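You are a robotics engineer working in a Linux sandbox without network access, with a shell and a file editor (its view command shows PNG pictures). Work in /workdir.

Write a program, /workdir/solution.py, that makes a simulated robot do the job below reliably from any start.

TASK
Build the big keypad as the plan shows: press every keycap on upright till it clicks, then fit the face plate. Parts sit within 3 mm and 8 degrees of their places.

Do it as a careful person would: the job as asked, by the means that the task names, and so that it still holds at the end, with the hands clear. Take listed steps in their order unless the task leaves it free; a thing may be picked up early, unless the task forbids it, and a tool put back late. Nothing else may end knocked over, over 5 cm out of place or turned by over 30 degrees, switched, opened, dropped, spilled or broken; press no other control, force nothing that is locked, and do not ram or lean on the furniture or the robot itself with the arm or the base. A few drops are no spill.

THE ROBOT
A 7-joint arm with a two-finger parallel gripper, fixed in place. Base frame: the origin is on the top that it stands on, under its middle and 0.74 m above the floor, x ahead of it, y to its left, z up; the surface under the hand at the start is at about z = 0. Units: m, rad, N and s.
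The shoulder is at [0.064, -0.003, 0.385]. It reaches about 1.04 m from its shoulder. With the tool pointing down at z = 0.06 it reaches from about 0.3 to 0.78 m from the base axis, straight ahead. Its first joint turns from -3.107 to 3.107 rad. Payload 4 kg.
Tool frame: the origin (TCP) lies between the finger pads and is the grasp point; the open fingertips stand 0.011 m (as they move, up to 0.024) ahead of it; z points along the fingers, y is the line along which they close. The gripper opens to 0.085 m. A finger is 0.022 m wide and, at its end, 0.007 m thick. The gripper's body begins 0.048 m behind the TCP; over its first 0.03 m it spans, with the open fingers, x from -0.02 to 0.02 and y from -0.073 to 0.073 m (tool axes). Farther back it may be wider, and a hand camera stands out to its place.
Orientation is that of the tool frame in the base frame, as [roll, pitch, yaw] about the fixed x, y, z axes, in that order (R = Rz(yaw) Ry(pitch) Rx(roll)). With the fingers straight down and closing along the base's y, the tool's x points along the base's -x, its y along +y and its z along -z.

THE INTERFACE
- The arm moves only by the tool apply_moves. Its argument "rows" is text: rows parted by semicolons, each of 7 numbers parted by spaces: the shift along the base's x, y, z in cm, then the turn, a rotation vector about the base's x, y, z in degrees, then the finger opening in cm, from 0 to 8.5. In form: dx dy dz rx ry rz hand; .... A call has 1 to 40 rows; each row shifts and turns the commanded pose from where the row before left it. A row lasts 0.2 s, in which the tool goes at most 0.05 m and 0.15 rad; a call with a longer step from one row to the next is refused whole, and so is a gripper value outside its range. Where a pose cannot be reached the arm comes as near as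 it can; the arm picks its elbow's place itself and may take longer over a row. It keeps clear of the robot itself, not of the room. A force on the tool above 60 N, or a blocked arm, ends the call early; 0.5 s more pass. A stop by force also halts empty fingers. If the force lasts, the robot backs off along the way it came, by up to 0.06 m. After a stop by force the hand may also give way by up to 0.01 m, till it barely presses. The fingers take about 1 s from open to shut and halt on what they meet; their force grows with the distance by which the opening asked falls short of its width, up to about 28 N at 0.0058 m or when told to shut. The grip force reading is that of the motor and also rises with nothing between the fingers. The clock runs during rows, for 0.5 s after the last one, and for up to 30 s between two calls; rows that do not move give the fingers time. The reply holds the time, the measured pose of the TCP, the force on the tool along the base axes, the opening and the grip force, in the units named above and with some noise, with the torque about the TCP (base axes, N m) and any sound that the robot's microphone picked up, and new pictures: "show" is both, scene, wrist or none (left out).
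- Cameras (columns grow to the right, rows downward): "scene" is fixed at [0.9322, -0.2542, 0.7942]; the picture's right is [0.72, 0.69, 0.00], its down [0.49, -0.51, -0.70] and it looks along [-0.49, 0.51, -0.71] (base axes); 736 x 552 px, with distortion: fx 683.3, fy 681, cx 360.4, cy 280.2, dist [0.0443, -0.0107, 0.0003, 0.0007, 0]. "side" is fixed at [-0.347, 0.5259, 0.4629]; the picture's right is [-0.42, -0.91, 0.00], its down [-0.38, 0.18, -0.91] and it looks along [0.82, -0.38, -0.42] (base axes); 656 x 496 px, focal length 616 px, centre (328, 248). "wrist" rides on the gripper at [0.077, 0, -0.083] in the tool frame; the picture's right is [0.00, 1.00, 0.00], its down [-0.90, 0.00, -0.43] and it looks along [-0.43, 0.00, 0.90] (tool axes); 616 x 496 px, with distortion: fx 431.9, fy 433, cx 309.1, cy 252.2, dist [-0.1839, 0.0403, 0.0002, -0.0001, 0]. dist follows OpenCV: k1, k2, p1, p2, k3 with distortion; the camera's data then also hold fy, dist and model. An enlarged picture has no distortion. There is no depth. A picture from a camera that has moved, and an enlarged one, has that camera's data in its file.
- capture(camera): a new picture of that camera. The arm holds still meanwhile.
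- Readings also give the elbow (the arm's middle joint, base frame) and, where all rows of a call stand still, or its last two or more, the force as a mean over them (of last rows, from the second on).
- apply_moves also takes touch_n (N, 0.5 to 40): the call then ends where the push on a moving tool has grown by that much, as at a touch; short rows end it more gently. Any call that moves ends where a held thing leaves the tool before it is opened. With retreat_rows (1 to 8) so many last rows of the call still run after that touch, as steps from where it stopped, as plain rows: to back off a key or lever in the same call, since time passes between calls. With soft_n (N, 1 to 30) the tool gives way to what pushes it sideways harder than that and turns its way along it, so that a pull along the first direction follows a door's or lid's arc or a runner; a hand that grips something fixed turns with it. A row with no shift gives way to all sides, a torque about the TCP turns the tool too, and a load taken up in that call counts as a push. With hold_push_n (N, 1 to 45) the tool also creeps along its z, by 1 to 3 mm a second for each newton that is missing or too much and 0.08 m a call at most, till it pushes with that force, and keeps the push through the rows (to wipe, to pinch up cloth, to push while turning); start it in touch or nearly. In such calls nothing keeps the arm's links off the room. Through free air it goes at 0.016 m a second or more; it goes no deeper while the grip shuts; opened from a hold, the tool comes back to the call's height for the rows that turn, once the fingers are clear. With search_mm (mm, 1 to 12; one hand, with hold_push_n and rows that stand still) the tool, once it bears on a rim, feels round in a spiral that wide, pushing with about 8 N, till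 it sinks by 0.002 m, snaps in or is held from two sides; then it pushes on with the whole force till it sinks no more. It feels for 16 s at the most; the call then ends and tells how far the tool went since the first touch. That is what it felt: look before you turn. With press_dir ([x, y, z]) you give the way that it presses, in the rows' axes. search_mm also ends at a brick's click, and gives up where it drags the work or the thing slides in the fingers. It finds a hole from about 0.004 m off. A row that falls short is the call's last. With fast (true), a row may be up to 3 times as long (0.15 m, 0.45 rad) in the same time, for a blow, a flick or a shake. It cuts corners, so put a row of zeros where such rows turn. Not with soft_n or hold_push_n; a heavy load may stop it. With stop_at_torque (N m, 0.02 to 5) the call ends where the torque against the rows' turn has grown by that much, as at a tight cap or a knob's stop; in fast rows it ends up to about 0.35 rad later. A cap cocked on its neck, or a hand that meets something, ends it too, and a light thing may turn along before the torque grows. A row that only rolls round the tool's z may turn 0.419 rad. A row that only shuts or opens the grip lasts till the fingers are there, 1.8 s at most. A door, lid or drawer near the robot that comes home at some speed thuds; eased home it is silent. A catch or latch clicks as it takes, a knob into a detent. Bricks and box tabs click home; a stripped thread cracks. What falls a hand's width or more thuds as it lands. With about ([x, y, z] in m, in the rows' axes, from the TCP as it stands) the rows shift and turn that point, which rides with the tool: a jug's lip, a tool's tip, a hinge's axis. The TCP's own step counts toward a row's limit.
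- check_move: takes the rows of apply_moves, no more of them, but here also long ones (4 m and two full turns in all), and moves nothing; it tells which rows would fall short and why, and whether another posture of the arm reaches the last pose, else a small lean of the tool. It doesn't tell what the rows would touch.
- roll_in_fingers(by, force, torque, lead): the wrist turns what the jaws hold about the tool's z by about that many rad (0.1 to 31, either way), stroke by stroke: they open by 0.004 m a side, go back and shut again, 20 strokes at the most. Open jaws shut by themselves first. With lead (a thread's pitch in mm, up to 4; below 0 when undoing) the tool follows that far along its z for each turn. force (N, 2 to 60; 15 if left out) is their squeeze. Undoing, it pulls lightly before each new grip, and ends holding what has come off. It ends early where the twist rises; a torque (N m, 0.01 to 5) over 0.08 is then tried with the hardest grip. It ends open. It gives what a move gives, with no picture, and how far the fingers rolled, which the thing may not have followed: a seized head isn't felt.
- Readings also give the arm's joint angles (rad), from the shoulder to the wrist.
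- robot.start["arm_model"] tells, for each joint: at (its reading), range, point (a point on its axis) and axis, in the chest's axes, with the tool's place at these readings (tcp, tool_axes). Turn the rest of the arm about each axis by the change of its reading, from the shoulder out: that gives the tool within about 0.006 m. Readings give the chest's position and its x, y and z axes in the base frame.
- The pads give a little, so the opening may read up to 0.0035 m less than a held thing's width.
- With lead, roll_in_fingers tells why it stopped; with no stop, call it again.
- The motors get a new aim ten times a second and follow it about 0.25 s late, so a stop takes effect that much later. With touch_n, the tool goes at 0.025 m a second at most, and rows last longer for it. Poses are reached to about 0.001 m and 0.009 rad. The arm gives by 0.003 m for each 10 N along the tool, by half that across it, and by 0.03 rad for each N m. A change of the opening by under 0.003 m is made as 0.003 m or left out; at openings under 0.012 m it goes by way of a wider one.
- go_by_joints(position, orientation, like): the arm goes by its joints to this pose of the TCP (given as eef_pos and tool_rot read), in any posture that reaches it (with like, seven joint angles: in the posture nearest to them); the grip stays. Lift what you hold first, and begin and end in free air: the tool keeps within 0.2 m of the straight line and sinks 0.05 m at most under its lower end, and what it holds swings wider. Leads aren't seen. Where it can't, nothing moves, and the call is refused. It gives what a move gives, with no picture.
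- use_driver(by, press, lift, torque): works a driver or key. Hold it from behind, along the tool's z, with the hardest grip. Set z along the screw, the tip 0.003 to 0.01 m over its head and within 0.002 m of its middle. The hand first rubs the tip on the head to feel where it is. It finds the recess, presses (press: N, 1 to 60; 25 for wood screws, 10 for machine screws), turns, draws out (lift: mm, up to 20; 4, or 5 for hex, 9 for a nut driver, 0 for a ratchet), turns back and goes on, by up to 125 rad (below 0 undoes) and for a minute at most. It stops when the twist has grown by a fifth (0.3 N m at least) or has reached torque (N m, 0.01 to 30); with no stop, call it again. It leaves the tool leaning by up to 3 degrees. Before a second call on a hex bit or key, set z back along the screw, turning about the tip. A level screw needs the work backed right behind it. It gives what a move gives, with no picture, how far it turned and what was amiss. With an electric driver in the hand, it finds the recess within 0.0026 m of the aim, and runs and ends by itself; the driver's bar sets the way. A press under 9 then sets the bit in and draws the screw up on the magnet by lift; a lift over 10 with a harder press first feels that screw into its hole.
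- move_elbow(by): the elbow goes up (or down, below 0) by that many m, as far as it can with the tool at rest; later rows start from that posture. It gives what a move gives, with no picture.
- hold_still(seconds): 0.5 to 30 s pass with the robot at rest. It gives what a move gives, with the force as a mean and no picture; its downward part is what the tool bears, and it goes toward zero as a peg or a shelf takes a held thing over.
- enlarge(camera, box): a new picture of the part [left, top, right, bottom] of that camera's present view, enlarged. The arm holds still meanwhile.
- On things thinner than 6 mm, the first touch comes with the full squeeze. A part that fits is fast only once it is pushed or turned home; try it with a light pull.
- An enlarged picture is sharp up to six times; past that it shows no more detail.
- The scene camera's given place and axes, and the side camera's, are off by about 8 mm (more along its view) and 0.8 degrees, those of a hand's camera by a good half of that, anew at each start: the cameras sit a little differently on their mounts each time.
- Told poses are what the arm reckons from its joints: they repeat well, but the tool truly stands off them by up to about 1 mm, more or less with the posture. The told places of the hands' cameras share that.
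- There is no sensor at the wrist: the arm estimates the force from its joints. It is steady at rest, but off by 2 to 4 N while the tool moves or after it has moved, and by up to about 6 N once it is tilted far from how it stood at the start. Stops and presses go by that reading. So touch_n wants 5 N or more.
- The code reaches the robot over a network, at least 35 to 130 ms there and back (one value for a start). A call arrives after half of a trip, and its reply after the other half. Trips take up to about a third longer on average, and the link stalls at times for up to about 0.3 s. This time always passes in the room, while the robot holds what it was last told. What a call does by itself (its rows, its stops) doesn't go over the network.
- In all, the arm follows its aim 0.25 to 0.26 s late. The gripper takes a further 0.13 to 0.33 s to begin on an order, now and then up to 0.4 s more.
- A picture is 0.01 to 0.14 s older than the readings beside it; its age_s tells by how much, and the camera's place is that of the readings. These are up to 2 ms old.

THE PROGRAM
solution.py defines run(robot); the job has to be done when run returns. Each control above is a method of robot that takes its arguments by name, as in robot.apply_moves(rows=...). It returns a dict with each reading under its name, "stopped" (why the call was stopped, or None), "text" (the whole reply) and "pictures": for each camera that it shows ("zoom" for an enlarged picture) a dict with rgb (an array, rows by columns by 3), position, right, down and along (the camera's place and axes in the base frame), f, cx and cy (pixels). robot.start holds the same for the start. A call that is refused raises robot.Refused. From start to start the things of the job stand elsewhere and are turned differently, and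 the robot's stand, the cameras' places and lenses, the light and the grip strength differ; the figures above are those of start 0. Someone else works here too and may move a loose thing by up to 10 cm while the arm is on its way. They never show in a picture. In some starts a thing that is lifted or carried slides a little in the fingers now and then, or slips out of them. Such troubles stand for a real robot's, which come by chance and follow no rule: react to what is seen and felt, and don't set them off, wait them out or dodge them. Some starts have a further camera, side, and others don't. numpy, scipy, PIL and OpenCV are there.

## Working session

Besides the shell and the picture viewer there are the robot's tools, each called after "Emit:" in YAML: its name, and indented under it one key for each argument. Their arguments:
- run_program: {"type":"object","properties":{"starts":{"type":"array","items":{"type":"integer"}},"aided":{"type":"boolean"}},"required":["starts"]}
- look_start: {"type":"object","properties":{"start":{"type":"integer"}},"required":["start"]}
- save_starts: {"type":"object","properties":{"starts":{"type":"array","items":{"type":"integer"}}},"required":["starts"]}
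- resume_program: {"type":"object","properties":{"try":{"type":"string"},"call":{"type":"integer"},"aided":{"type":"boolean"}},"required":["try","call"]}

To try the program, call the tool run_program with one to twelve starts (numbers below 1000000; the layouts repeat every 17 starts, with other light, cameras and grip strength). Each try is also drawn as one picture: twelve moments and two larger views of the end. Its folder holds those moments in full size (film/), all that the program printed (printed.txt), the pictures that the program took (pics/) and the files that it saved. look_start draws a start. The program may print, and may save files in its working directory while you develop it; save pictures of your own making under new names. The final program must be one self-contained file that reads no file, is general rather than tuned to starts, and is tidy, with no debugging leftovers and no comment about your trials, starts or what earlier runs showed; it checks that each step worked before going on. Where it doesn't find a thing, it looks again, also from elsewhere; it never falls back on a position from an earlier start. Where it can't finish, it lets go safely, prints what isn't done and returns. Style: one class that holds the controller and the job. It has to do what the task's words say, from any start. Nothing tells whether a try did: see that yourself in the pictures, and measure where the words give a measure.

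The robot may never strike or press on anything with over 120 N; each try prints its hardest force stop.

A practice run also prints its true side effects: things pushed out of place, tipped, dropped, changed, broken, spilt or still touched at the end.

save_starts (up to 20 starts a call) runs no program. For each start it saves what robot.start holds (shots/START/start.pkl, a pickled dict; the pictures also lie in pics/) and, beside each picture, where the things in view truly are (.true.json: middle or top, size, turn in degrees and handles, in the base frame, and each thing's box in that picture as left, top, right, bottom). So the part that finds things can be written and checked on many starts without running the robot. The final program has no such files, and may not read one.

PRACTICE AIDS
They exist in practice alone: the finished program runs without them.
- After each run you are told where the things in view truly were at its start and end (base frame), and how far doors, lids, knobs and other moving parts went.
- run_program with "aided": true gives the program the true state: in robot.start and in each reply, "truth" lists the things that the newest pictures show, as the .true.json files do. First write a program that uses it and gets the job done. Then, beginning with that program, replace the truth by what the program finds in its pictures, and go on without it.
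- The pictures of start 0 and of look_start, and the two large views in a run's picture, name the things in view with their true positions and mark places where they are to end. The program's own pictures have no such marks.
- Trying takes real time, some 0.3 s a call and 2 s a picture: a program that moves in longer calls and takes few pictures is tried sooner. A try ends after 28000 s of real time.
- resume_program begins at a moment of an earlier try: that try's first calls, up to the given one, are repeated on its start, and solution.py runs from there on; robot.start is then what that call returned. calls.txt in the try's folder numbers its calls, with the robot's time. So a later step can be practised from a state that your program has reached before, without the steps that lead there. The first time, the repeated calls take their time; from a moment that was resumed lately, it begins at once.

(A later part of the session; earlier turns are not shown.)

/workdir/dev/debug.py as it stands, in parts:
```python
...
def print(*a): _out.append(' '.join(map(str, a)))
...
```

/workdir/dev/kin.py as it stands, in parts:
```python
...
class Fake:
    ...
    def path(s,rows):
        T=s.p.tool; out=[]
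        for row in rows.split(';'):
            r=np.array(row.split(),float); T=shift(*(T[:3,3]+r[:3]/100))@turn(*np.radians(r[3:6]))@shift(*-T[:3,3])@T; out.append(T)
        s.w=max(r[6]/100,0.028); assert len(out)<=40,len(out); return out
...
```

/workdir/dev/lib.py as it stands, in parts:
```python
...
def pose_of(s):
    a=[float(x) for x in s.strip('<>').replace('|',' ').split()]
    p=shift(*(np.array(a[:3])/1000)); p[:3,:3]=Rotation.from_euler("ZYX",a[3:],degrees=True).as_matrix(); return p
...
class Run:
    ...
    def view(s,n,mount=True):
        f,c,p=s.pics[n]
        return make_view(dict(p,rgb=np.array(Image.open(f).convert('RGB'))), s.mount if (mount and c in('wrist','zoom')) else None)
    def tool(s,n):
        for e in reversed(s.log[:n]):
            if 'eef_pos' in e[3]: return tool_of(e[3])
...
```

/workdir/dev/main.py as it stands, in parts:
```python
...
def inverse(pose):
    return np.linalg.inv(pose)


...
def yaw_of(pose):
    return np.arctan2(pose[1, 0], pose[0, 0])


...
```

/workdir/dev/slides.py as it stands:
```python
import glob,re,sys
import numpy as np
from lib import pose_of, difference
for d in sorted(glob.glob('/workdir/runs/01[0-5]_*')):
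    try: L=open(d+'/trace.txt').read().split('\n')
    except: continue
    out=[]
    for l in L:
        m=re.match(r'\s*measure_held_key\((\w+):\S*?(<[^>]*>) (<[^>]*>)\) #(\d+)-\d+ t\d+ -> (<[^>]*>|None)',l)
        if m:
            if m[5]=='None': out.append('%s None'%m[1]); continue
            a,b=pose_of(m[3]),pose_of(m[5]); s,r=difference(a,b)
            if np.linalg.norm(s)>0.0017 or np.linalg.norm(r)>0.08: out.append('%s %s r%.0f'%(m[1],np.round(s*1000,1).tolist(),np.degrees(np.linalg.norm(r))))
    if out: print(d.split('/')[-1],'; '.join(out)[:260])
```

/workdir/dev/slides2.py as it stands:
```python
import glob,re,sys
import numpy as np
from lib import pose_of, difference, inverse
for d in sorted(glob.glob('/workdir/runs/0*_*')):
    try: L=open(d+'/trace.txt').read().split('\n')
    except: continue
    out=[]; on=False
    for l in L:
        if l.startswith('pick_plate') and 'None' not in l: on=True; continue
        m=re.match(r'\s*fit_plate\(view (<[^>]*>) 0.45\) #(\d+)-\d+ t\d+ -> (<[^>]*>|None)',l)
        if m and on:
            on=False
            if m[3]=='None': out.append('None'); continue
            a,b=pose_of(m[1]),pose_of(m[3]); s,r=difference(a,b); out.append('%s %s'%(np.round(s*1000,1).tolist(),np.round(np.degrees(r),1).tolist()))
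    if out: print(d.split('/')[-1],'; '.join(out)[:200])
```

Emit:
run_program:
  starts: [200,201,202,203,204,205,206,207,208,209,210,211]

```text
start 200: the program ran to its end; ended at 505 s after 365 calls; force stops 0; side effects: none; picture: runs/018_start200/film.png
truly, at the start (base frame, m): face plate middle [0.759, 0.347, 0.018], turned 0.0 degrees; number keycap middle [0.14, 0.239, 0.012], turned 8.0 degrees; clear keycap middle [0.2, 0.239, 0.012], turned -5.0 degrees; number keycap middle [0.26, 0.239, 0.012], turned 84.0 degrees; number keycap middle [0.32, 0.239, 0.012], turned -12.0 degrees; number keycap middle [0.14, 0.311, 0.012], turned -6.0 degrees; number keycap middle [0.2, 0.311, 0.012], turned -88.0 degrees; confirm keycap middle [0.26, 0.311, 0.012], turned 4.0 degrees; number keycap middle [0.32, 0.311, 0.012], turned 14.0 degrees; number keycap middle [0.668, 0.211, 0.012], turned -7.0 degrees; number keycap middle [0.907, 0.198, 0.008], turned -97.0 degrees; cancel keycap middle [0.788, 0.21, 0.012], turned -3.0 degrees; number keycap middle [0.744, 0.101, 0.008], turned -87.0 degrees
truly, at the end (base frame, m): face plate middle [0.5, 0.269, 0.052], turned 0.0 degrees; number keycap middle [0.436, 0.207, 0.042], turned 0.0 degrees; clear keycap middle [0.563, 0.249, 0.042], turned 0.0 degrees; number keycap middle [0.479, 0.291, 0.042], turned 0.0 degrees; number keycap middle [0.52, 0.207, 0.042], turned 0.0 degrees; number keycap middle [0.437, 0.249, 0.042], turned 0.0 degrees; number keycap middle [0.437, 0.291, 0.042], turned 0.0 degrees; confirm keycap middle [0.562, 0.207, 0.042], turned 0.0 degrees; number keycap middle [0.521, 0.249, 0.042], turned 0.0 degrees; number keycap middle [0.521, 0.291,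 0.042], turned 0.0 degrees; number keycap middle [0.478, 0.207, 0.042], turned 0.0 degrees; cancel keycap middle [0.563, 0.291, 0.042], turned 0.0 degrees; number keycap middle [0.479, 0.249, 0.042], turned 0.0 degrees; switch board middle [0.5, 0.269, 0.029], turned 0.0 degrees; small keycap tray middle [0.23, 0.275, 0.006], turned 0.0 degrees; keypad plan middle [0.5, 0.57, 0.133], turned 0.0 degrees
The keypad is built. cpu 41 t 505

start 201: the program ran to its end; ended at 521 s after 379 calls; force stops 0; side effects: none; picture: runs/018_start201/film.png
truly, at the start (base frame, m): face plate middle [0.708, 0.33, 0.018], turned 2.0 degrees; number keycap middle [0.09, 0.239, 0.012], turned 8.0 degrees; clear keycap middle [0.15, 0.239, 0.012], turned -5.0 degrees; number keycap middle [0.21, 0.239, 0.012], turned 84.0 degrees; number keycap middle [0.27, 0.239, 0.012], turned -12.0 degrees; number keycap middle [0.09, 0.311, 0.012], turned -6.0 degrees; number keycap middle [0.15, 0.311, 0.012], turned -88.0 degrees; confirm keycap middle [0.21, 0.311, 0.012], turned 4.0 degrees; number keycap middle [0.27, 0.311, 0.012], turned 14.0 degrees; number keycap middle [0.623, 0.191, 0.012], turned -5.0 degrees; number keycap middle [0.683, 0.193, 0.012], turned 8.0 degrees; cancel keycap middle [0.743, 0.195, 0.012], turned -1.0 degrees; number keycap middle [0.878, 0.264, 0.008], turned 126.0 degrees; small keycap tray middle [0.18, 0.275, 0.006], turned 0.0 degrees; yellow t-shirt middle [-0.128, 0.416, 0.032], its own corners (two of the hem, then the upper outer ends) [[-0.049, 0.42, 0.001], [-0.121, 0.412, 0.001], [-0.177, 0.514, 0.001], [-0.073, 0.339, 0.001]], the middle of its top edge [-0.212, 0.438, 0.005], 20% lying open; keypad plan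 middle [0.45, 0.57, 0.133], turned 0.0 degrees
truly, at the end (base frame, m): face plate middle [0.451, 0.27, 0.052], turned 0.0 degrees; number keycap middle [0.387, 0.208, 0.042], turned 0.0 degrees; clear keycap middle [0.513, 0.25, 0.042], turned 1.0 degrees; number keycap middle [0.429, 0.292, 0.042], turned 0.0 degrees; number keycap middle [0.471, 0.208, 0.042], turned 0.0 degrees; number keycap middle [0.387, 0.25, 0.042], turned 0.0 degrees; number keycap middle [0.387, 0.292, 0.042], turned 0.0 degrees; confirm keycap middle [0.513, 0.208, 0.042], turned 0.0 degrees; number keycap middle [0.471, 0.25, 0.042], turned 0.0 degrees; number keycap middle [0.471, 0.292, 0.042], turned 0.0 degrees; number keycap middle [0.429, 0.208, 0.042], turned 0.0 degrees; cancel keycap middle [0.513, 0.292, 0.042], turned 0.0 degrees; number keycap middle [0.429, 0.25, 0.042], turned 0.0 degrees; switch board middle [0.45, 0.27, 0.029], turned 0.0 degrees; small keycap tray middle [0.18, 0.275, 0.006], turned 0.0 degrees; keypad plan middle [0.45, 0.57, 0.133], turned 0.0 degrees
The keypad is built. cpu 38 t 521

start 202: the program ran to its end; ended at 510 s after 367 calls; force stops 0; side effects: none; picture: runs/018_start202/film.png
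truly, at the start (base frame, m): face plate middle [0.709, 0.324, 0.018], turned -2.0 degrees; number keycap middle [0.09, 0.239, 0.012], turned 8.0 degrees; clear keycap middle [0.15, 0.239, 0.012], turned -5.0 degrees; number keycap middle [0.21, 0.239, 0.012], turned 84.0 degrees; number keycap middle [0.27, 0.239, 0.012], turned -12.0 degrees; number keycap middle [0.09, 0.311, 0.012], turned -6.0 degrees; number keycap middle [0.15, 0.311, 0.012], turned -88.0 degrees; confirm keycap middle [0.21, 0.311, 0.012], turned 4.0 degrees; number keycap middle [0.27, 0.311, 0.012], turned 14.0 degrees; number keycap middle [0.613, 0.192, 0.012], turned -9.0 degrees; number keycap middle [0.877, 0.261, 0.008], turned -121.0 degrees; cancel keycap middle [0.776, 0.176, 0.012], turned 119.0 degrees; number keycap middle [0.869, 0.156, 0.008], turned -92.0 degrees; hole punch lever middle [0.877, -0.32, 0.138], turned to -0.0 degrees (shut 0.0, open 16.0); hole punch middle [0.888, -0.32, 0.099], turned -90.0 degrees
truly, at the end (base frame, m): face plate middle [0.449, 0.269, 0.052], turned 0.0 degrees; number keycap middle [0.387, 0.207, 0.042], turned 0.0 degrees; clear keycap middle [0.513, 0.249, 0.042], turned 0.0 degrees; number keycap middle [0.429, 0.291, 0.042], turned 0.0 degrees; number keycap middle [0.471, 0.207, 0.042], turned 0.0 degrees; number keycap middle [0.387, 0.249, 0.042], turned 0.0 degrees; number keycap middle [0.387, 0.291, 0.042], turned 0.0 degrees; confirm keycap middle [0.513, 0.207, 0.042], turned 0.0 degrees; number keycap middle [0.471, 0.249, 0.042], turned 0.0 degrees; number keycap middle [0.471, 0.291, 0.042], turned 0.0 degrees; number keycap middle [0.429, 0.207, 0.042], turned 0.0 degrees; cancel keycap middle [0.513, 0.291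, 0.042], turned 1.0 degrees; number keycap middle [0.429, 0.249, 0.042], turned 0.0 degrees; switch board middle [0.45, 0.269, 0.029], turned 0.0 degrees; small keycap tray middle [0.18, 0.275, 0.006], turned 0.0 degrees; keypad plan middle [0.488, 0.563, 0.133], turned 1.0 degrees
truly, parts that move: hole punch lever turns from 0 (shut) to 16 (open) degrees: -0 at the start, -0 to -0 on the way, -0 at the end
The keypad is built. cpu 33 t 510

start 203: the program ran to its end; ended at 481 s after 338 calls; force stops 0; side effects: none; picture: runs/018_start203/film.png
truly, at the start (base frame, m): face plate middle [0.721, 0.335, 0.018], turned -1.0 degrees; number keycap middle [0.09, 0.239, 0.012], turned 8.0 degrees; clear keycap middle [0.15, 0.239, 0.012], turned -5.0 degrees; number keycap middle [0.21, 0.239, 0.012], turned 84.0 degrees; number keycap middle [0.27, 0.239, 0.012], turned -12.0 degrees; number keycap middle [0.09, 0.311, 0.012], turned -6.0 degrees; number keycap middle [0.15, 0.311, 0.012], turned -88.0 degrees; confirm keycap middle [0.21, 0.311, 0.012], turned 4.0 degrees; number keycap middle [0.27, 0.311, 0.012], turned 14.0 degrees; number keycap middle [0.629, 0.2, 0.012], turned -8.0 degrees; number keycap middle [0.689, 0.199, 0.012], turned 5.0 degrees; cancel keycap middle [0.754, 0.18, 0.012], turned 122.0 degrees; number keycap middle [0.809, 0.198, 0.012], turned 92.0 degrees; switch board middle [0.45, 0.27, 0.029], turned 0.0 degrees
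truly, at the end (base frame, m): face plate middle [0.45, 0.269, 0.052], turned 0.0 degrees; number keycap middle [0.387, 0.207, 0.042], turned 0.0 degrees; clear keycap middle [0.513, 0.249, 0.042], turned 0.0 degrees; number keycap middle [0.429, 0.291, 0.042], turned 0.0 degrees; number keycap middle [0.471, 0.207, 0.042], turned 0.0 degrees; number keycap middle [0.387, 0.249, 0.042], turned 0.0 degrees; number keycap middle [0.387, 0.291, 0.042], turned 1.0 degrees; confirm keycap middle [0.513, 0.207, 0.042], turned 0.0 degrees; number keycap middle [0.471, 0.249, 0.042], turned 0.0 degrees; number keycap middle [0.471, 0.291, 0.042], turned -1.0 degrees; number keycap middle [0.429, 0.207, 0.042], turned 0.0 degrees; cancel keycap middle [0.513, 0.291, 0.042], turned 0.0 degrees; number keycap middle [0.429, 0.249, 0.042], turned 0.0 degrees; switch board middle [0.45, 0.269, 0.029], turned 0.0 degrees; small keycap tray middle [0.18, 0.275, 0.006], turned 0.0 degrees; keypad plan middle [0.45, 0.57, 0.133], turned 0.0 degrees
The keypad is built. cpu 36 t 481

start 204: the program ran to its end; ended at 462 s after 338 calls; force stops 0; side effects: none; picture: runs/018_start204/film.png
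truly, at the start (base frame, m): face plate middle [0.712, 0.33, 0.018], turned 0.0 degrees; number keycap middle [0.09, 0.239, 0.012], turned 8.0 degrees; clear keycap middle [0.15, 0.239, 0.012], turned -5.0 degrees; number keycap middle [0.21, 0.239, 0.012], turned 84.0 degrees; number keycap middle [0.27, 0.239, 0.012], turned -12.0 degrees; number keycap middle [0.09, 0.311, 0.012], turned -6.0 degrees; number keycap middle [0.15, 0.311, 0.012], turned -88.0 degrees; confirm keycap middle [0.21, 0.311, 0.012], turned 4.0 degrees; number keycap middle [0.27, 0.311, 0.012], turned 14.0 degrees; number keycap middle [0.621, 0.195, 0.012], turned -7.0 degrees; number keycap middle [0.681, 0.194, 0.012], turned 6.0 degrees; cancel keycap middle [0.741, 0.194, 0.012], turned -3.0 degrees; number keycap middle [0.801, 0.194, 0.012], turned 93.0 degrees
truly, at the end (base frame, m): face plate middle [0.451, 0.27, 0.052], turned 0.0 degrees; number keycap middle [0.387, 0.208, 0.042], turned 0.0 degrees; clear keycap middle [0.513, 0.25, 0.042], turned 0.0 degrees; number keycap middle [0.429, 0.292, 0.042], turned 0.0 degrees; number keycap middle [0.471, 0.208, 0.042], turned 0.0 degrees; number keycap middle [0.387, 0.25, 0.042], turned 0.0 degrees; number keycap middle [0.387, 0.292, 0.042], turned 0.0 degrees; confirm keycap middle [0.513, 0.208, 0.042], turned 0.0 degrees; number keycap middle [0.471, 0.25, 0.042], turned 0.0 degrees; number keycap middle [0.471, 0.292, 0.042], turned 0.0 degrees; number keycap middle [0.429, 0.208, 0.042], turned 0.0 degrees; cancel keycap middle [0.513, 0.292, 0.042], turned 0.0 degrees; number keycap middle [0.429, 0.25, 0.042], turned 0.0 degrees; switch board middle [0.45, 0.27, 0.029], turned 0.0 degrees; small keycap tray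 middle [0.18, 0.275, 0.006], turned 0.0 degrees; keypad plan middle [0.439, 0.555, 0.133], turned 0.0 degrees
The keypad is built. cpu 37 t 462

start 205: the program ran to its end; ended at 447 s after 316 calls; force stops 0; side effects: none; picture: runs/018_start205/film.png
truly, at the start (base frame, m): face plate middle [0.328, -0.67, 0.018], turned -89.0 degrees; number keycap middle [0.239, -0.04, 0.012], turned -82.0 degrees; clear keycap middle [0.239, -0.1, 0.012], turned -95.0 degrees; number keycap middle [0.239, -0.16, 0.012], turned -6.0 degrees; number keycap middle [0.239, -0.22, 0.012], turned -102.0 degrees; number keycap middle [0.311, -0.04, 0.012], turned -96.0 degrees; number keycap middle [0.311, -0.1, 0.012], turned -178.0 degrees; confirm keycap middle [0.311, -0.16, 0.012], turned -86.0 degrees; number keycap middle [0.311, -0.22, 0.012], turned -76.0 degrees; number keycap middle [0.19, -0.583, 0.012], turned -96.0 degrees; number keycap middle [0.191, -0.643, 0.012], turned -83.0 degrees; cancel keycap middle [0.192, -0.703, 0.012], turned -92.0 degrees; number keycap middle [0.194, -0.763, 0.012], turned 4.0 degrees; hole punch lever middle [-0.32, -0.828, 0.138], turned to -0.0 degrees (shut 0.0, open 16.0); hole punch middle [-0.32, -0.838, 0.099], turned -180.0 degrees
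truly, at the end (base frame, m): face plate middle [0.269, -0.4, 0.052], turned -90.0 degrees; number keycap middle [0.207, -0.337, 0.042], turned -90.0 degrees; clear keycap middle [0.249, -0.463, 0.042], turned -90.0 degrees; number keycap middle [0.291, -0.378, 0.042], turned -90.0 degrees; number keycap middle [0.207, -0.421, 0.042], turned -90.0 degrees; number keycap middle [0.249, -0.337, 0.042], turned -90.0 degrees; number keycap middle [0.291, -0.336, 0.042], turned -90.0 degrees; confirm keycap middle [0.207, -0.463, 0.042], turned -89.0 degrees; number keycap middle [0.249, -0.421, 0.042], turned -90.0 degrees; number keycap middle [0.291, -0.42, 0.042], turned -90.0 degrees; number keycap middle [0.207, -0.379, 0.042], turned -90.0 degrees; cancel keycap middle [0.291, -0.462, 0.042], turned -90.0 degrees; number keycap middle [0.249, -0.379, 0.042], turned -90.0 degrees; switch board middle [0.269, -0.4, 0.029], turned -90.0 degrees; small keycap tray middle [0.275, -0.13, 0.006], turned -90.0 degrees; keypad plan middle [0.558, -0.387, 0.133], turned -90.0 degrees
truly, parts that move: hole punch lever turns from 0 (shut) to 16 (open) degrees: -0 at the start, -0 to -0 on the way, -0 at the end
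The keypad is built. cpu 29 t 447

start 206: the program ran to its end; ended at 487 s after 351 calls; force stops 0; side effects: none; picture: runs/018_start206/film.png
truly, at the start (base frame, m): face plate middle [0.724, 0.333, 0.018], turned -3.0 degrees; number keycap middle [0.09, 0.239, 0.012], turned 8.0 degrees; clear keycap middle [0.15, 0.239, 0.012], turned -5.0 degrees; number keycap middle [0.21, 0.239, 0.012], turned 84.0 degrees; number keycap middle [0.27, 0.239, 0.012], turned -12.0 degrees; number keycap middle [0.09, 0.311, 0.012], turned -6.0 degrees; number keycap middle [0.15, 0.311, 0.012], turned -88.0 degrees; confirm keycap middle [0.21, 0.311, 0.012], turned 4.0 degrees; number keycap middle [0.27, 0.311, 0.012], turned 14.0 degrees; number keycap middle [0.626, 0.203, 0.012], turned -10.0 degrees; number keycap middle [0.686, 0.199, 0.012], turned 3.0 degrees; cancel keycap middle [0.746, 0.196, 0.012], turned -6.0 degrees; number keycap middle [0.806, 0.192, 0.012], turned 90.0 degrees; switch board middle [0.45, 0.27, 0.029], turned 0.0 degrees; large keycap tray middle [0.722, 0.299, 0.006], turned -3.0 degrees
truly, at the end (base frame, m): face plate middle [0.451, 0.269, 0.052], turned 0.0 degrees; number keycap middle [0.387, 0.206, 0.042], turned 1.0 degrees; clear keycap middle [0.513, 0.249, 0.042], turned 1.0 degrees; number keycap middle [0.429, 0.29, 0.042], turned 0.0 degrees; number keycap middle [0.471, 0.207, 0.042], turned 1.0 degrees; number keycap middle [0.387, 0.248, 0.042], turned 0.0 degrees; number keycap middle [0.387, 0.29, 0.042], turned 1.0 degrees; confirm keycap middle [0.513, 0.207, 0.042], turned 0.0 degrees; number keycap middle [0.471, 0.249, 0.042], turned 0.0 degrees; number keycap middle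 [0.471, 0.291, 0.042], turned 0.0 degrees; number keycap middle [0.429, 0.207, 0.042], turned 1.0 degrees; cancel keycap middle [0.513, 0.291, 0.042], turned 1.0 degrees; number keycap middle [0.429, 0.249, 0.042], turned 0.0 degrees; switch board middle [0.45, 0.269, 0.029], turned 0.0 degrees; small keycap tray middle [0.18, 0.275, 0.006], turned 0.0 degrees; keypad plan middle [0.441, 0.566, 0.133], turned 0.0 degrees
The keypad is built. cpu 33 t 487

start 207: the program ran to its end; ended at 464 s after 339 calls; force stops 0; side effects: none; picture: runs/018_start207/film.png
truly, at the start (base frame, m): face plate middle [0.719, 0.345, 0.018], turned -1.0 degrees; number keycap middle [0.09, 0.243, 0.012], turned 6.0 degrees; clear keycap middle [0.15, 0.241, 0.012], turned -7.0 degrees; number keycap middle [0.21, 0.238, 0.012], turned 82.0 degrees; number keycap middle [0.27, 0.236, 0.012], turned -14.0 degrees; number keycap middle [0.092, 0.315, 0.012], turned -8.0 degrees; number keycap middle [0.152, 0.312, 0.012], turned -90.0 degrees; confirm keycap middle [0.212, 0.31, 0.012], turned 2.0 degrees; number keycap middle [0.272, 0.308, 0.012], turned 12.0 degrees; number keycap middle [0.628, 0.21, 0.012], turned -8.0 degrees; number keycap middle [0.681, 0.218, 0.012], turned -83.0 degrees; cancel keycap middle [0.759, 0.189, 0.012], turned -148.0 degrees; number keycap middle [0.82, 0.22, 0.012], turned 28.0 degrees; switch board middle [0.45, 0.27, 0.029], turned 0.0 degrees; keypad plan middle [0.45, 0.57, 0.133], turned 0.0 degrees; small keycap tray middle [0.181, 0.275, 0.006], turned -2.0 degrees
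truly, at the end (base frame, m): face plate middle [0.45, 0.269, 0.052], turned 1.0 degrees; number keycap middle [0.387, 0.206, 0.042], turned 1.0 degrees; clear keycap middle [0.513, 0.249, 0.042], turned 0.0 degrees; number keycap middle [0.429, 0.29, 0.042], turned 1.0 degrees; number keycap middle [0.471, 0.207, 0.042], turned 1.0 degrees; number keycap middle [0.387, 0.248, 0.042], turned 1.0 degrees; number keycap middle [0.387, 0.29, 0.042], turned 1.0 degrees; confirm keycap middle [0.513, 0.207, 0.042], turned 1.0 degrees; number keycap middle [0.471, 0.249, 0.042], turned 1.0 degrees; number keycap middle [0.471, 0.291, 0.042], turned 1.0 degrees; number keycap middle [0.429, 0.206, 0.042], turned 1.0 degrees; cancel keycap middle [0.513, 0.291, 0.042], turned 1.0 degrees; number keycap middle [0.429, 0.248, 0.042], turned 1.0 degrees; switch board middle [0.45, 0.268, 0.029], turned 1.0 degrees; small keycap tray middle [0.181, 0.275, 0.006], turned -2.0 degrees; keypad plan middle [0.45, 0.57, 0.133], turned 0.0 degrees
The keypad is built. cpu 33 t 464

start 208: the program ran to its end; ended at 501 s after 344 calls; force stops 0; side effects: none; picture: runs/018_start208/film.png
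truly, at the start (base frame, m): face plate middle [0.722, 0.324, 0.018], turned 1.0 degrees; number keycap middle [0.09, 0.239, 0.012], turned 8.0 degrees; clear keycap middle [0.15, 0.239, 0.012], turned -5.0 degrees; number keycap middle [0.21, 0.239, 0.012], turned 84.0 degrees; number keycap middle [0.27, 0.239, 0.012], turned -12.0 degrees; number keycap middle [0.09, 0.311, 0.012], turned -6.0 degrees; number keycap middle [0.15, 0.311, 0.012], turned -88.0 degrees; confirm keycap middle [0.21, 0.311, 0.012], turned 4.0 degrees; number keycap middle [0.27, 0.311, 0.012], turned 14.0 degrees; number keycap middle [0.634, 0.187, 0.012], turned -6.0 degrees; number keycap middle [0.692, 0.174, 0.012], turned -153.0 degrees; cancel keycap middle [0.754, 0.189, 0.012], turned -2.0 degrees; number keycap middle [0.822, 0.171, 0.012], turned -22.0 degrees; switch board middle [0.45, 0.27, 0.029], turned 0.0 degrees; large keycap tray middle [0.723, 0.29, 0.006], turned 1.0 degrees
truly, at the end (base frame, m): face plate middle [0.449, 0.27, 0.052], turned 0.0 degrees; number keycap middle [0.387, 0.207, 0.042], turned 0.0 degrees; clear keycap middle [0.513, 0.249, 0.042], turned 0.0 degrees; number keycap middle [0.429, 0.291, 0.042], turned 0.0 degrees; number keycap middle [0.471, 0.207, 0.042], turned 0.0 degrees; number keycap middle [0.387, 0.249, 0.042], turned 0.0 degrees; number keycap middle [0.387, 0.291, 0.042], turned 0.0 degrees; confirm keycap middle [0.513, 0.207, 0.042], turned 0.0 degrees; number keycap middle [0.471, 0.249, 0.042], turned 0.0 degrees; number keycap middle [0.471, 0.291, 0.042], turned 0.0 degrees; number keycap middle [0.429, 0.207, 0.042], turned 0.0 degrees; cancel keycap middle [0.513, 0.291, 0.042], turned 0.0 degrees; number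 keycap middle [0.429, 0.249, 0.042], turned 0.0 degrees; switch board middle [0.45, 0.269, 0.029], turned 0.0 degrees; small keycap tray middle [0.18, 0.275, 0.006], turned 0.0 degrees; keypad plan middle [0.413, 0.57, 0.133], turned 0.0 degrees
The keypad is built. cpu 35 t 500

start 209: the program ran to its end; ended at 488 s after 343 calls; force stops 0; side effects: none; picture: runs/018_start209/film.png
truly, at the start (base frame, m): face plate middle [0.72, 0.339, 0.018], turned 0.0 degrees; number keycap middle [0.09, 0.239, 0.012], turned 8.0 degrees; clear keycap middle [0.15, 0.239, 0.012], turned -5.0 degrees; number keycap middle [0.21, 0.239, 0.012], turned 84.0 degrees; number keycap middle [0.27, 0.239, 0.012], turned -12.0 degrees; number keycap middle [0.09, 0.311, 0.012], turned -6.0 degrees; number keycap middle [0.15, 0.311, 0.012], turned -88.0 degrees; confirm keycap middle [0.21, 0.311, 0.012], turned 4.0 degrees; number keycap middle [0.27, 0.311, 0.012], turned 14.0 degrees; number keycap middle [0.63, 0.203, 0.012], turned -7.0 degrees; number keycap middle [0.69, 0.203, 0.012], turned 6.0 degrees; cancel keycap middle [0.75, 0.203, 0.012], turned -3.0 degrees; number keycap middle [0.877, 0.267, 0.008], turned -173.0 degrees; small keycap tray middle [0.18, 0.275, 0.006], turned 0.0 degrees; keypad plan middle [0.451, 0.563, 0.133], turned 0.0 degrees; switch board middle [0.45, 0.27, 0.029], turned 0.0 degrees
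truly, at the end (base frame, m): face plate middle [0.45, 0.27, 0.052], turned 0.0 degrees; number keycap middle [0.387, 0.207, 0.042], turned 1.0 degrees; clear keycap middle [0.513, 0.25, 0.042], turned 0.0 degrees; number keycap middle [0.429, 0.291, 0.042], turned 0.0 degrees; number keycap middle [0.471, 0.207, 0.042], turned 1.0 degrees; number keycap middle [0.387, 0.249, 0.042], turned 0.0 degrees; number keycap middle [0.387, 0.291, 0.042], turned 0.0 degrees; confirm keycap middle [0.513, 0.208, 0.042], turned 1.0 degrees; number keycap middle [0.471, 0.249, 0.042], turned 0.0 degrees; number keycap middle [0.471, 0.291, 0.042], turned 0.0 degrees; number keycap middle [0.429, 0.207, 0.042], turned 0.0 degrees; cancel keycap middle [0.513, 0.292, 0.042], turned 1.0 degrees; number keycap middle [0.429, 0.249, 0.042], turned 0.0 degrees; switch board middle [0.45, 0.269, 0.029], turned 0.0 degrees; small keycap tray middle [0.18, 0.275, 0.006], turned 0.0 degrees; keypad plan middle [0.451, 0.563, 0.133], turned 0.0 degrees
The keypad is built. cpu 39 t 488

start 210: the program ran to its end; ended at 544 s after 409 calls; force stops 0; side effects: none; picture: runs/018_start210/film.png
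truly, at the start (base frame, m): face plate middle [0.72, 0.339, 0.018], turned 0.0 degrees; number keycap middle [0.09, 0.239, 0.012], turned 8.0 degrees; clear keycap middle [0.15, 0.239, 0.012], turned -5.0 degrees; number keycap middle [0.21, 0.239, 0.012], turned 84.0 degrees; number keycap middle [0.27, 0.239, 0.012], turned -12.0 degrees; number keycap middle [0.09, 0.311, 0.012], turned -6.0 degrees; number keycap middle [0.15, 0.311, 0.012], turned -88.0 degrees; confirm keycap middle [0.21, 0.311, 0.012], turned 4.0 degrees; number keycap middle [0.27, 0.311, 0.012], turned 14.0 degrees; number keycap middle [0.63, 0.203, 0.012], turned -7.0 degrees; number keycap middle [0.69, 0.203, 0.012], turned 6.0 degrees; cancel keycap middle [0.75, 0.203, 0.012], turned -3.0 degrees; number keycap middle [0.854, 0.145, 0.008], turned 123.0 degrees; switch board middle [0.45, 0.27, 0.029], turned 0.0 degrees; large keycap tray middle [0.72, 0.305, 0.006], turned 0.0 degrees
truly, at the end (base frame, m): face plate middle [0.451, 0.27, 0.052], turned 0.0 degrees; number keycap middle [0.387, 0.208, 0.042], turned 1.0 degrees; clear keycap middle [0.513, 0.249, 0.042], turned 0.0 degrees; number keycap middle [0.429, 0.292, 0.042], turned 0.0 degrees; number keycap middle [0.471, 0.208, 0.042], turned 0.0 degrees; number keycap middle [0.387, 0.25, 0.042], turned -1.0 degrees; number keycap middle [0.387, 0.292, 0.042], turned 0.0 degrees; confirm keycap middle [0.513, 0.207, 0.042], turned 0.0 degrees; number keycap middle [0.471, 0.25, 0.042], turned 0.0 degrees; number keycap middle [0.471, 0.292, 0.042], turned 0.0 degrees; number keycap middle [0.429, 0.208, 0.042], turned 0.0 degrees; cancel keycap middle [0.513, 0.291, 0.042], turned 0.0 degrees; number keycap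 middle [0.429, 0.25, 0.042], turned 0.0 degrees; switch board middle [0.45, 0.27, 0.029], turned 0.0 degrees; small keycap tray middle [0.18, 0.275, 0.006], turned 0.0 degrees; keypad plan middle [0.45, 0.57, 0.133], turned 0.0 degrees
The keypad is built. cpu 40 t 544

start 211: the program ran to its end; ended at 448 s after 326 calls; force stops 0; side effects: none; picture: runs/018_start211/film.png
truly, at the start (base frame, m): face plate middle [0.714, 0.333, 0.018], turned -3.0 degrees; number keycap middle [0.09, 0.239, 0.012], turned 8.0 degrees; clear keycap middle [0.15, 0.239, 0.012], turned -5.0 degrees; number keycap middle [0.21, 0.239, 0.012], turned 84.0 degrees; number keycap middle [0.27, 0.239, 0.012], turned -12.0 degrees; number keycap middle [0.09, 0.311, 0.012], turned -6.0 degrees; number keycap middle [0.15, 0.311, 0.012], turned -88.0 degrees; confirm keycap middle [0.21, 0.311, 0.012], turned 4.0 degrees; number keycap middle [0.27, 0.311, 0.012], turned 14.0 degrees; number keycap middle [0.616, 0.203, 0.012], turned -10.0 degrees; number keycap middle [0.676, 0.199, 0.012], turned 3.0 degrees; cancel keycap middle [0.723, 0.189, 0.012], turned -117.0 degrees; number keycap middle [0.796, 0.192, 0.012], turned 90.0 degrees; hole punch lever middle [0.878, -0.32, 0.138], turned to -0.0 degrees (shut 0.0, open 16.0)
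truly, at the end (base frame, m): face plate middle [0.449, 0.27, 0.052], turned 0.0 degrees; number keycap middle [0.387, 0.207, 0.042], turned 0.0 degrees; clear keycap middle [0.513, 0.249, 0.042], turned 1.0 degrees; number keycap middle [0.429, 0.291, 0.042], turned 0.0 degrees; number keycap middle [0.471, 0.207, 0.042], turned 0.0 degrees; number keycap middle [0.387, 0.249, 0.042], turned 0.0 degrees; number keycap middle [0.387, 0.291, 0.042], turned 0.0 degrees; confirm keycap middle [0.513, 0.207, 0.042], turned 0.0 degrees; number keycap middle [0.471, 0.249, 0.042], turned 0.0 degrees; number keycap middle [0.471, 0.291, 0.042], turned 0.0 degrees; number keycap middle [0.429, 0.207, 0.042], turned 0.0 degrees; cancel keycap middle [0.513, 0.291, 0.042], turned 0.0 degrees; number keycap middle [0.429, 0.249, 0.042], turned 0.0 degrees; switch board middle [0.45, 0.269, 0.029], turned 0.0 degrees; small keycap tray middle [0.18, 0.275, 0.006], turned 0.0 degrees; keypad plan middle [0.454, 0.57, 0.133], turned 0.0 degrees
truly, parts that move: hole punch lever turns from 0 (shut) to 16 (open) degrees: -0 at the start, -0 to -0 on the way, -0 at the end
The keypad is built. cpu 33 t 448
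```

```bash
cd /workdir/dev; python3 odd.py 018 | cut -c1-260; python3 slides.py | tail -1 >/dev/null; sed -i 's/01\[0-5\]_/01[6-9]_/' slides.py; python3 slides.py; python3 slides2.py | grep 018
```

```text
start200 snaps 12 looks 5 put_down_here#300 set_aside#296 find_board_again#306 press_on(8)#296 put_down_here#364 | slides |
start201 snaps 12 looks 3 put_down_here#67 set_aside#64 find_board_again#73 press_on(Confirm)#64 grasp(plan)#237 take_up_stance#323 put_down_here#378 | slides Clear#305:2.4mm/3 |
start202 snaps 12 looks 2 take_up_stance#291 take_up_stance#294 take_up_stance#296 take_up_stance#298 put_down_here#302 set_aside#290 find_board_again#308 press_on(8)#290 put_down_here#366 | slides |
start203 snaps 12 looks 2 put_down_here#337 | slides |
start204 snaps 12 looks 2 put_down_here#337 | slides |
start205 snaps 12 looks 2 put_down_here#315 | slides |
start206 snaps 12 looks 2 put_down_here#350 | slides |
start207 snaps 12 looks 2 put_down_here#338 | slides 4#115:2.0mm/1 |
start208 snaps 12 looks 2 put_down_here#343 | slides |
start209 snaps 12 looks 3 grasp(plan)#34 put_down_here#342 | slides |
start210 snaps 12 looks 2 put_down_here#67 set_aside#64 find_board_again#73 press_on(Confirm)#64 lay_plate()#356 put_down_here#372 find_board_again#378 put_down_here#408 | slides 4#111:1.9mm/1 7#273:0.8mm/3 |
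start211 snaps 12 looks 2 put_down_here#325 | slides |
017_start2 4 [0.8, 1.0, -1.2] r1
018_start201 Clear [1.9, 0.3, -1.4] r3
018_start207 4 [1.2, 0.4, -1.5] r1
018_start210 4 [1.2, 0.5, -1.4] r1
018_start200 [0.1, 1.0, 0.0] [0.1, -0.1, -0.1]
018_start201 [-0.4, 0.1, 0.2] [-0.1, -0.2, -0.2]
018_start202 [0.2, 0.8, -0.1] [-0.2, -0.1, 0.1]
018_start203 [-0.5, 0.8, 0.0] [0.2, -0.1, 0.2]
018_start204 [-1.9, 0.5, -7.0] [0.3, -0.6, -0.6]
018_start205 [0.2, 1.0, -0.2] [-0.3, 0.2, -0.7]
018_start206 [-0.3, 0.4, 0.4] [-0.1, -0.0, -0.3]
018_start207 [0.3, 0.9, -0.2] [0.0, -0.1, -0.2]
018_start208 [0.6, 0.7, 0.1] [0.1, -0.0, 0.0]
018_start209 [0.0, 0.1, -0.2] [-0.1, -0.2, 0.2]
018_start210 [-1.2, 0.1, -0.1] [0.3, 0.1, -1.2]; [-1.0, -0.1, 0.2] [0.2, 0.1, -1.4]
018_start211 [-0.4, 0.8, 0.2] [-0.0, -0.2, 0.1]
```

```bash
cd /workdir/runs; for s in 201 210; do echo == $s; grep -n -B14 "^press_on(Confirm.*False" 018_start$s/trace.txt | cut -c1-200 | grep -v "touch_n': 6"; done; echo == 210 plate; grep -B16 "^lay_plate.*False" 018_start210/trace.txt | cut -c1-200; echo == 202;  grep -B22 "^press_on(8.*False" 018_start202/trace.txt | cut -c1-180
```

```text
== 201
29-  press_home(9) #51-57 t80 -> True
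30-press_on(9:0.09<270.8 238.9 20.3|-12.5 0.0 0.0> <-0.2 0.0 12.8|89.7 0.1 179.9>) #39-57 t80 -> True
31-  approach([..128] 0.038) #57-59 t86 -> plan(side 1 lean 0 depth 10.5 cost 0.04)
32-  measure_key(view Confirm <210.5 311.2 20.4|3.5 0.0 0.0> [0 1 2 3 4 5]) #60-60 t86 -> <210.6 311.2 20.4|3.5 0.1 -0.1>
33-  grasp(plan(side 1 lean 0 depth 10.5 cost 0.04) <210.6 311.2 20.4|3.5 0.0 0.0> 0.028) #60-64 t93 -> <-0.2 0.0 12.4|89.7 0.0 180.0>
34-pick_key(Confirm:0.15<210.6 311.2 20.4|3.5 0.0 0.0>) #57-64 t93 -> <-0.2 0.0 12.4|89.7 0.0 180.0>
37-    put_down_here() #67-73 t107 -> None
38-  set_aside(Confirm:0.15<210.6 311.2 20.4|3.5 0.0 0.0> <-0.2 0.0 12.4|89.7 0.0 180.0>) #64-73 t107 -> None
39-      #74 move_elbow {'by': -0.06589507599700295} pos [0.5303, 0.0996, 0.0921] F [1.8, 0.0, 0.2] w 0.0364 heard None went None stop: None
40-    track_board(view) #77-77 t110 -> True
41-      BOARD <450.4 269.6 28.6|-0.4 0.0 0.0>
42-  find_board_again() #73-77 t110 -> True
43:press_on(Confirm:0.15<210.6 311.2 20.4|3.5 0.0 0.0> <-0.2 0.0 12.4|89.7 0.0 180.0>) #64-77 t110 -> False
== 210
29-  press_home(9) #51-57 t79 -> True
30-press_on(9:0.09<270.4 238.7 20.4|-13.3 0.0 0.0> <0.1 0.0 13.5|89.9 0.2 -179.7>) #39-57 t79 -> True
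31-  approach([..128] 0.038) #57-59 t85 -> plan(side 1 lean 0 depth 10.5 cost 0.04)
32-  measure_key(view Confirm <209.9 311.0 21.3|3.0 0.0 0.0> [0 1 2 3 4 5]) #60-60 t85 -> <210.2 310.9 20.6|2.7 0.0 0.0>
33-  grasp(plan(side 1 lean 0 depth 10.5 cost 0.04) <210.2 310.9 20.6|2.7 0.0 0.0> 0.028) #60-64 t92 -> <-0.3 0.0 12.2|89.7 -0.1 -179.8>
34-pick_key(Confirm:0.10<210.2 310.9 20.6|2.7 0.0 0.0>) #57-64 t92 -> <-0.3 0.0 12.2|89.7 -0.1 -179.8>
37-    put_down_here() #67-73 t106 -> None
38-  set_aside(Confirm:0.10<210.2 310.9 20.6|2.7 0.0 0.0> <-0.3 0.0 12.2|89.7 -0.1 -179.8>) #64-73 t106 -> None
39-      #74 move_elbow {'by': -0.06894616305958623} pos [0.5279, 0.0994, 0.0926] F [-0.5, 0.6, 2.1] w 0.0364 heard None went None stop: None
40-    track_board(view) #77-77 t109 -> True
41-      BOARD <449.5 270.0 28.6|-1.1 0.0 0.0>
42-  find_board_again() #73-77 t109 -> True
43:press_on(Confirm:0.10<210.2 310.9 20.6|2.7 0.0 0.0> <-0.3 0.0 12.2|89.7 -0.1 -179.8>) #64-77 t109 -> False
== 210 plate
  fit_plate(view <721.0 339.9 11.8|-1.1 0.2 0.4> 0.4) #349-349 t471 -> <719.4 340.3 11.2|-1.0 0.2 0.2>
  fit_plate(view <719.4 340.3 11.2|-1.0 0.2 0.2> 0.7) #349-349 t471 -> <719.4 340.2 11.1|-1.0 0.2 0.4>
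look_at_plate(<721.0 339.9 11.8|-1.1 0.2 0.4>) #346-349 t471 -> <719.4 340.2 11.1|-1.0 0.2 0.4>
  approach([..14] 0.042) #349-351 t474 -> plan(side 0 lean 15 depth 16.0 cost 0.43)
  fit_plate(view <719.4 340.2 11.1|-1.0 0.2 0.4> 0.4) #352-352 t474 -> <718.4 339.9 10.8|-1.0 -0.0 0.3>
  fit_plate(view <718.4 339.9 10.8|-1.0 -0.0 0.3> 0.7) #352-352 t474 -> <718.5 340.0 10.7|-1.0 0.1 0.2>
  grasp(plan(side 0 lean 15 depth 16.0 cost 0.43) <719.6 402.4 31.0|-1.0 0.1 0.2> 0.026) #352-356 t483 -> <0.3 0.0 10.9|0.0 -15.1 179.9>
pick_plate() #349-356 t483 -> <-4.9 62.5 30.1|0.0 -15.1 179.9>
    track_board(view) #359-359 t486 -> True
      BOARD <449.9 269.8 28.6|-1.2 0.0 0.0>
    fit_plate(view <450.2 270.5 81.7|-1.0 0.0 0.3> 0.45) #362-362 t487 -> <449.0 270.6 81.6|-2.2 0.1 0.6>
    fit_plate(view <450.3 269.5 69.6|-1.1 -0.2 -0.5> 0.45) #364-364 t489 -> <450.3 269.4 69.6|-1.2 -0.2 -0.5>
  hover_over_dowels(<-4.9 62.5 30.1|0.0 -15.1 179.9>) #356-364 t489 -> <-6.1 62.5 29.9|1.3 -15.2 179.8>
      #365 apply_moves {'touch_n': 6} pos [0.4488, 0.3323, 0.0943] F [-0.3, -0.6, 2.0] w 0.026 heard None went None stop: stopped in row 4: the force on the tool changed by as much as was asked; the c
      #366 apply_moves {'touch_n': 6} pos [0.4488, 0.3324, 0.0942] F [-0.8, -0.5, 1.6] w 0.026 heard None went None stop: stopped in row 2: the force on the tool changed by as much as was asked; the c
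  fit_plate(view <450.3 269.0 65.3|-1.2 0.2 -0.2> 0.45) #368-368 t492 -> <450.4 269.0 65.0|-1.1 0.4 0.0>
lay_plate(<-4.9 62.5 30.1|0.0 -15.1 179.9>) #356-369 t493 -> False
== 202
  slip_onto_stem(5:0.10<868.8 155.6 16.9|-92.1 0.0 0.0> <-0.8 0.1 16.3|89.6 -0.2 161.2>) #270-275 t385 -> True
      #281 apply_moves {'touch_n': 11} pos [0.4309, 0.2491, 0.0749] F [-2.7, 1.8, 1.2] w 0.0 heard None went None stop: stopped in row 8: the force on the tool changed by as much a
      #282 apply_moves {'hold_push_n': 28} pos [0.431, 0.249, 0.0735] F [-5.5, -4.0, 27.2] w 0.0 heard snap went None stop: None
  press_home(5) #277-283 t396 -> True
press_on(5:0.10<868.8 155.6 16.9|-92.1 0.0 0.0> <-1.1 0.0 16.1|90.1 0.0 160.0>) #266-283 t396 -> True
  approach([plan(side 2 lean 45 depth 10.5 cost 1.32) plan(side 2 lean 50 depth 10.5 cost 1.41) plan(side 2 lean 55 depth 10.5 cost 1.50) plan(side 2 lean 45 depth 7.0 cost 1.53) p
  measure_key(view 8 <877.0 261.9 15.8|-120.2 0.0 0.0> [0 1 2 3 4 5]) #286-286 t401 -> <876.5 260.9 16.1|-120.4 -0.1 0.1>
  grasp(plan(side 2 lean 45 depth 10.5 cost 1.32) <876.5 260.9 16.1|-120.4 0.0 0.0> 0.028) #286-290 t408 -> <-4.0 0.0 16.0|179.6 44.8 179.8>
pick_key(8:0.09<876.5 260.9 16.1|-120.4 0.0 0.0>) #283-290 t408 -> <-4.0 0.0 16.0|179.6 44.8 179.8>
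      #294 go_by_joints {} pos [0.4589, 0.0964, 0.2484] F [-0.9, 1.4, -1.3] w 0.0279 heard None went None stop: None
    take_up_stance() #291-294 t414 -> None
    take_up_stance() #294-296 t415 -> None
    take_up_stance() #296-298 t416 -> None
    take_up_stance() #298-300 t417 -> None
      #304 apply_moves {'touch_n': 6} pos [0.6028, 0.0985, 0.0302] F [-0.1, -0.5, -0.2] w 0.0279 heard None went None stop: stopped in row 20: the force on the tool changed by as m
      #305 apply_moves {'touch_n': 6} pos [0.6029, 0.0987, 0.0302] F [-0.4, -0.3, -0.4] w 0.0279 heard None went None stop: stopped in row 3: the force on the tool changed by as mu
    put_down_here() #302-308 t431 -> None
  set_aside(8:0.09<876.5 260.9 16.1|-120.4 0.0 0.0> <-4.0 0.0 16.0|179.6 44.8 179.8>) #290-308 t431 -> None
      #309 move_elbow {'by': -0.07471196599370877} pos [0.5715, 0.0925, 0.0804] F [-2.0, -0.5, -1.4] w 0.036 heard None went None stop: None
    track_board(view) #312-312 t435 -> True
      BOARD <449.8 269.4 28.8|0.3 0.0 0.0>
  find_board_again() #308-312 t435 -> True
press_on(8:0.09<876.5 260.9 16.1|-120.4 0.0 0.0> <-4.0 0.0 16.0|179.6 44.8 179.8>) #290-312 t435 -> False
```

```bash
cd /workdir/dev; cat > t44.py <<'EOF'
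from lib import *
import re
rows=[]
for d in sorted(glob.glob('/workdir/runs/01[2-8]_*')):
    T=open(d+'/trace.txt').read(); n=os.path.basename(d)
    try: R=Run(n+'/')
    except Exception as e: continue
    if R.mount is None: continue
    k=[k for k in R.pics if R.pics[k][1]=='wrist'][0]; cam=inverse(R.tool(k))@R.view(k,False).told
    M=cam@R.mount@inverse(cam); rv=np.degrees(Rotation.from_matrix(M[:3,:3]).as_rotvec())
    ys=[];off=[]
    for m in re.finditer(r'measure_held_key\(.*-> (<[^>]*>)',T):
        H=pose_of(m[1]); a=np.abs(H[1,:2]).argmax(); ax=H[:3,a]*np.sign(H[1,a]); ys.append([-np.degrees(ax[0]),np.degrees(ax[2]),H[1,3]*1000])
    ys=np.array(ys); m=re.search(r'hover_over_dowels\(.*-> (<[^>]*>)',T); p=np.nan
    if m: H=pose_of(m[1]); ax=H[:3,1]*np.sign(H[1,1]); p=-np.degrees(ax[0])
    truth=-90 if abs(R.board[1,3]+0.4)<0.05 else 0
    rows.append((rv[2],np.median(ys[:,0]),ys[:,0].std(),p,np.degrees(yaw_of(R.board))-truth,np.median(ys[:,2])))
    if n[:3]=='018': print(n,np.round(rv,2),np.round(rows[-1],2))
A=np.array(rows); print(len(A),np.nanmean(A,0).round(2),np.nanstd(A,0).round(2)); ok=~np.isnan(A[:,3])
print(np.corrcoef(A[:,[0,1,4]].T).round(2)); print(np.corrcoef(A[ok][:,[0,1,3,4]].T).round(2)); print('told error',(A[:,1]-A[:,0]).std(), np.abs(A[:,1]).max())
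EOF
python3 t44.py
```

```text
018_start200 [0.21 0.22 0.4 ] [ 0.4   0.3   0.3  -0.   -0.18 -0.2 ]
018_start201 [-0.06 -0.16  0.15] [ 0.15  0.4   0.46 -0.1  -0.42  0.7 ]
018_start202 [-0.34  0.17 -0.3 ] [-0.3  -0.2   0.18 -0.18  0.16  0.1 ]
018_start203 [-0.15  0.41 -0.47] [-0.47 -0.5   0.33 -0.17  0.47  0.3 ]
018_start204 [ 0.53 -0.09  0.67] [ 0.67  0.75  0.23  0.7  -0.74  0.35]
018_start205 [-0.16  0.32  0.59] [ 0.59  1.1   0.38  0.53 -0.75  0.1 ]
018_start206 [0.02 0.1  0.16] [ 0.16  0.6   0.23  0.32 -0.59 -0.1 ]
018_start207 [ 0.31 -0.32  0.57] [ 0.57  0.4   0.19  0.28 -0.43  0.1 ]
018_start208 [0.07 0.09 0.1 ] [ 0.1   0.2   0.24  0.2  -0.23  0.3 ]
018_start209 [ 0.53  0.01 -0.55] [-0.55 -0.4   0.14 -0.15  0.26  0.3 ]
018_start210 [-0.17  0.22  1.08] [ 1.08  1.4   0.55  1.25 -1.18  0.4 ]
018_start211 [ 0.   -0.29 -0.09] [-0.09  0.15  0.28  0.07 -0.11 -0.3 ]
62 [ 0.3   0.29  0.28  0.13 -0.31  0.25] [0.48 0.46 0.13 0.34 0.42 0.26]
[[ 1.    0.81 -0.8 ]
 [ 0.81  1.   -0.98]
 [-0.8  -0.98  1.  ]]
[[ 1.    0.85  0.75 -0.81]
 [ 0.85  1.    0.86 -0.98]
 [ 0.75  0.86  1.   -0.83]
 [-0.81 -0.98 -0.83  1.  ]]
told error 0.29194541552542336 1.3998585603495395
```

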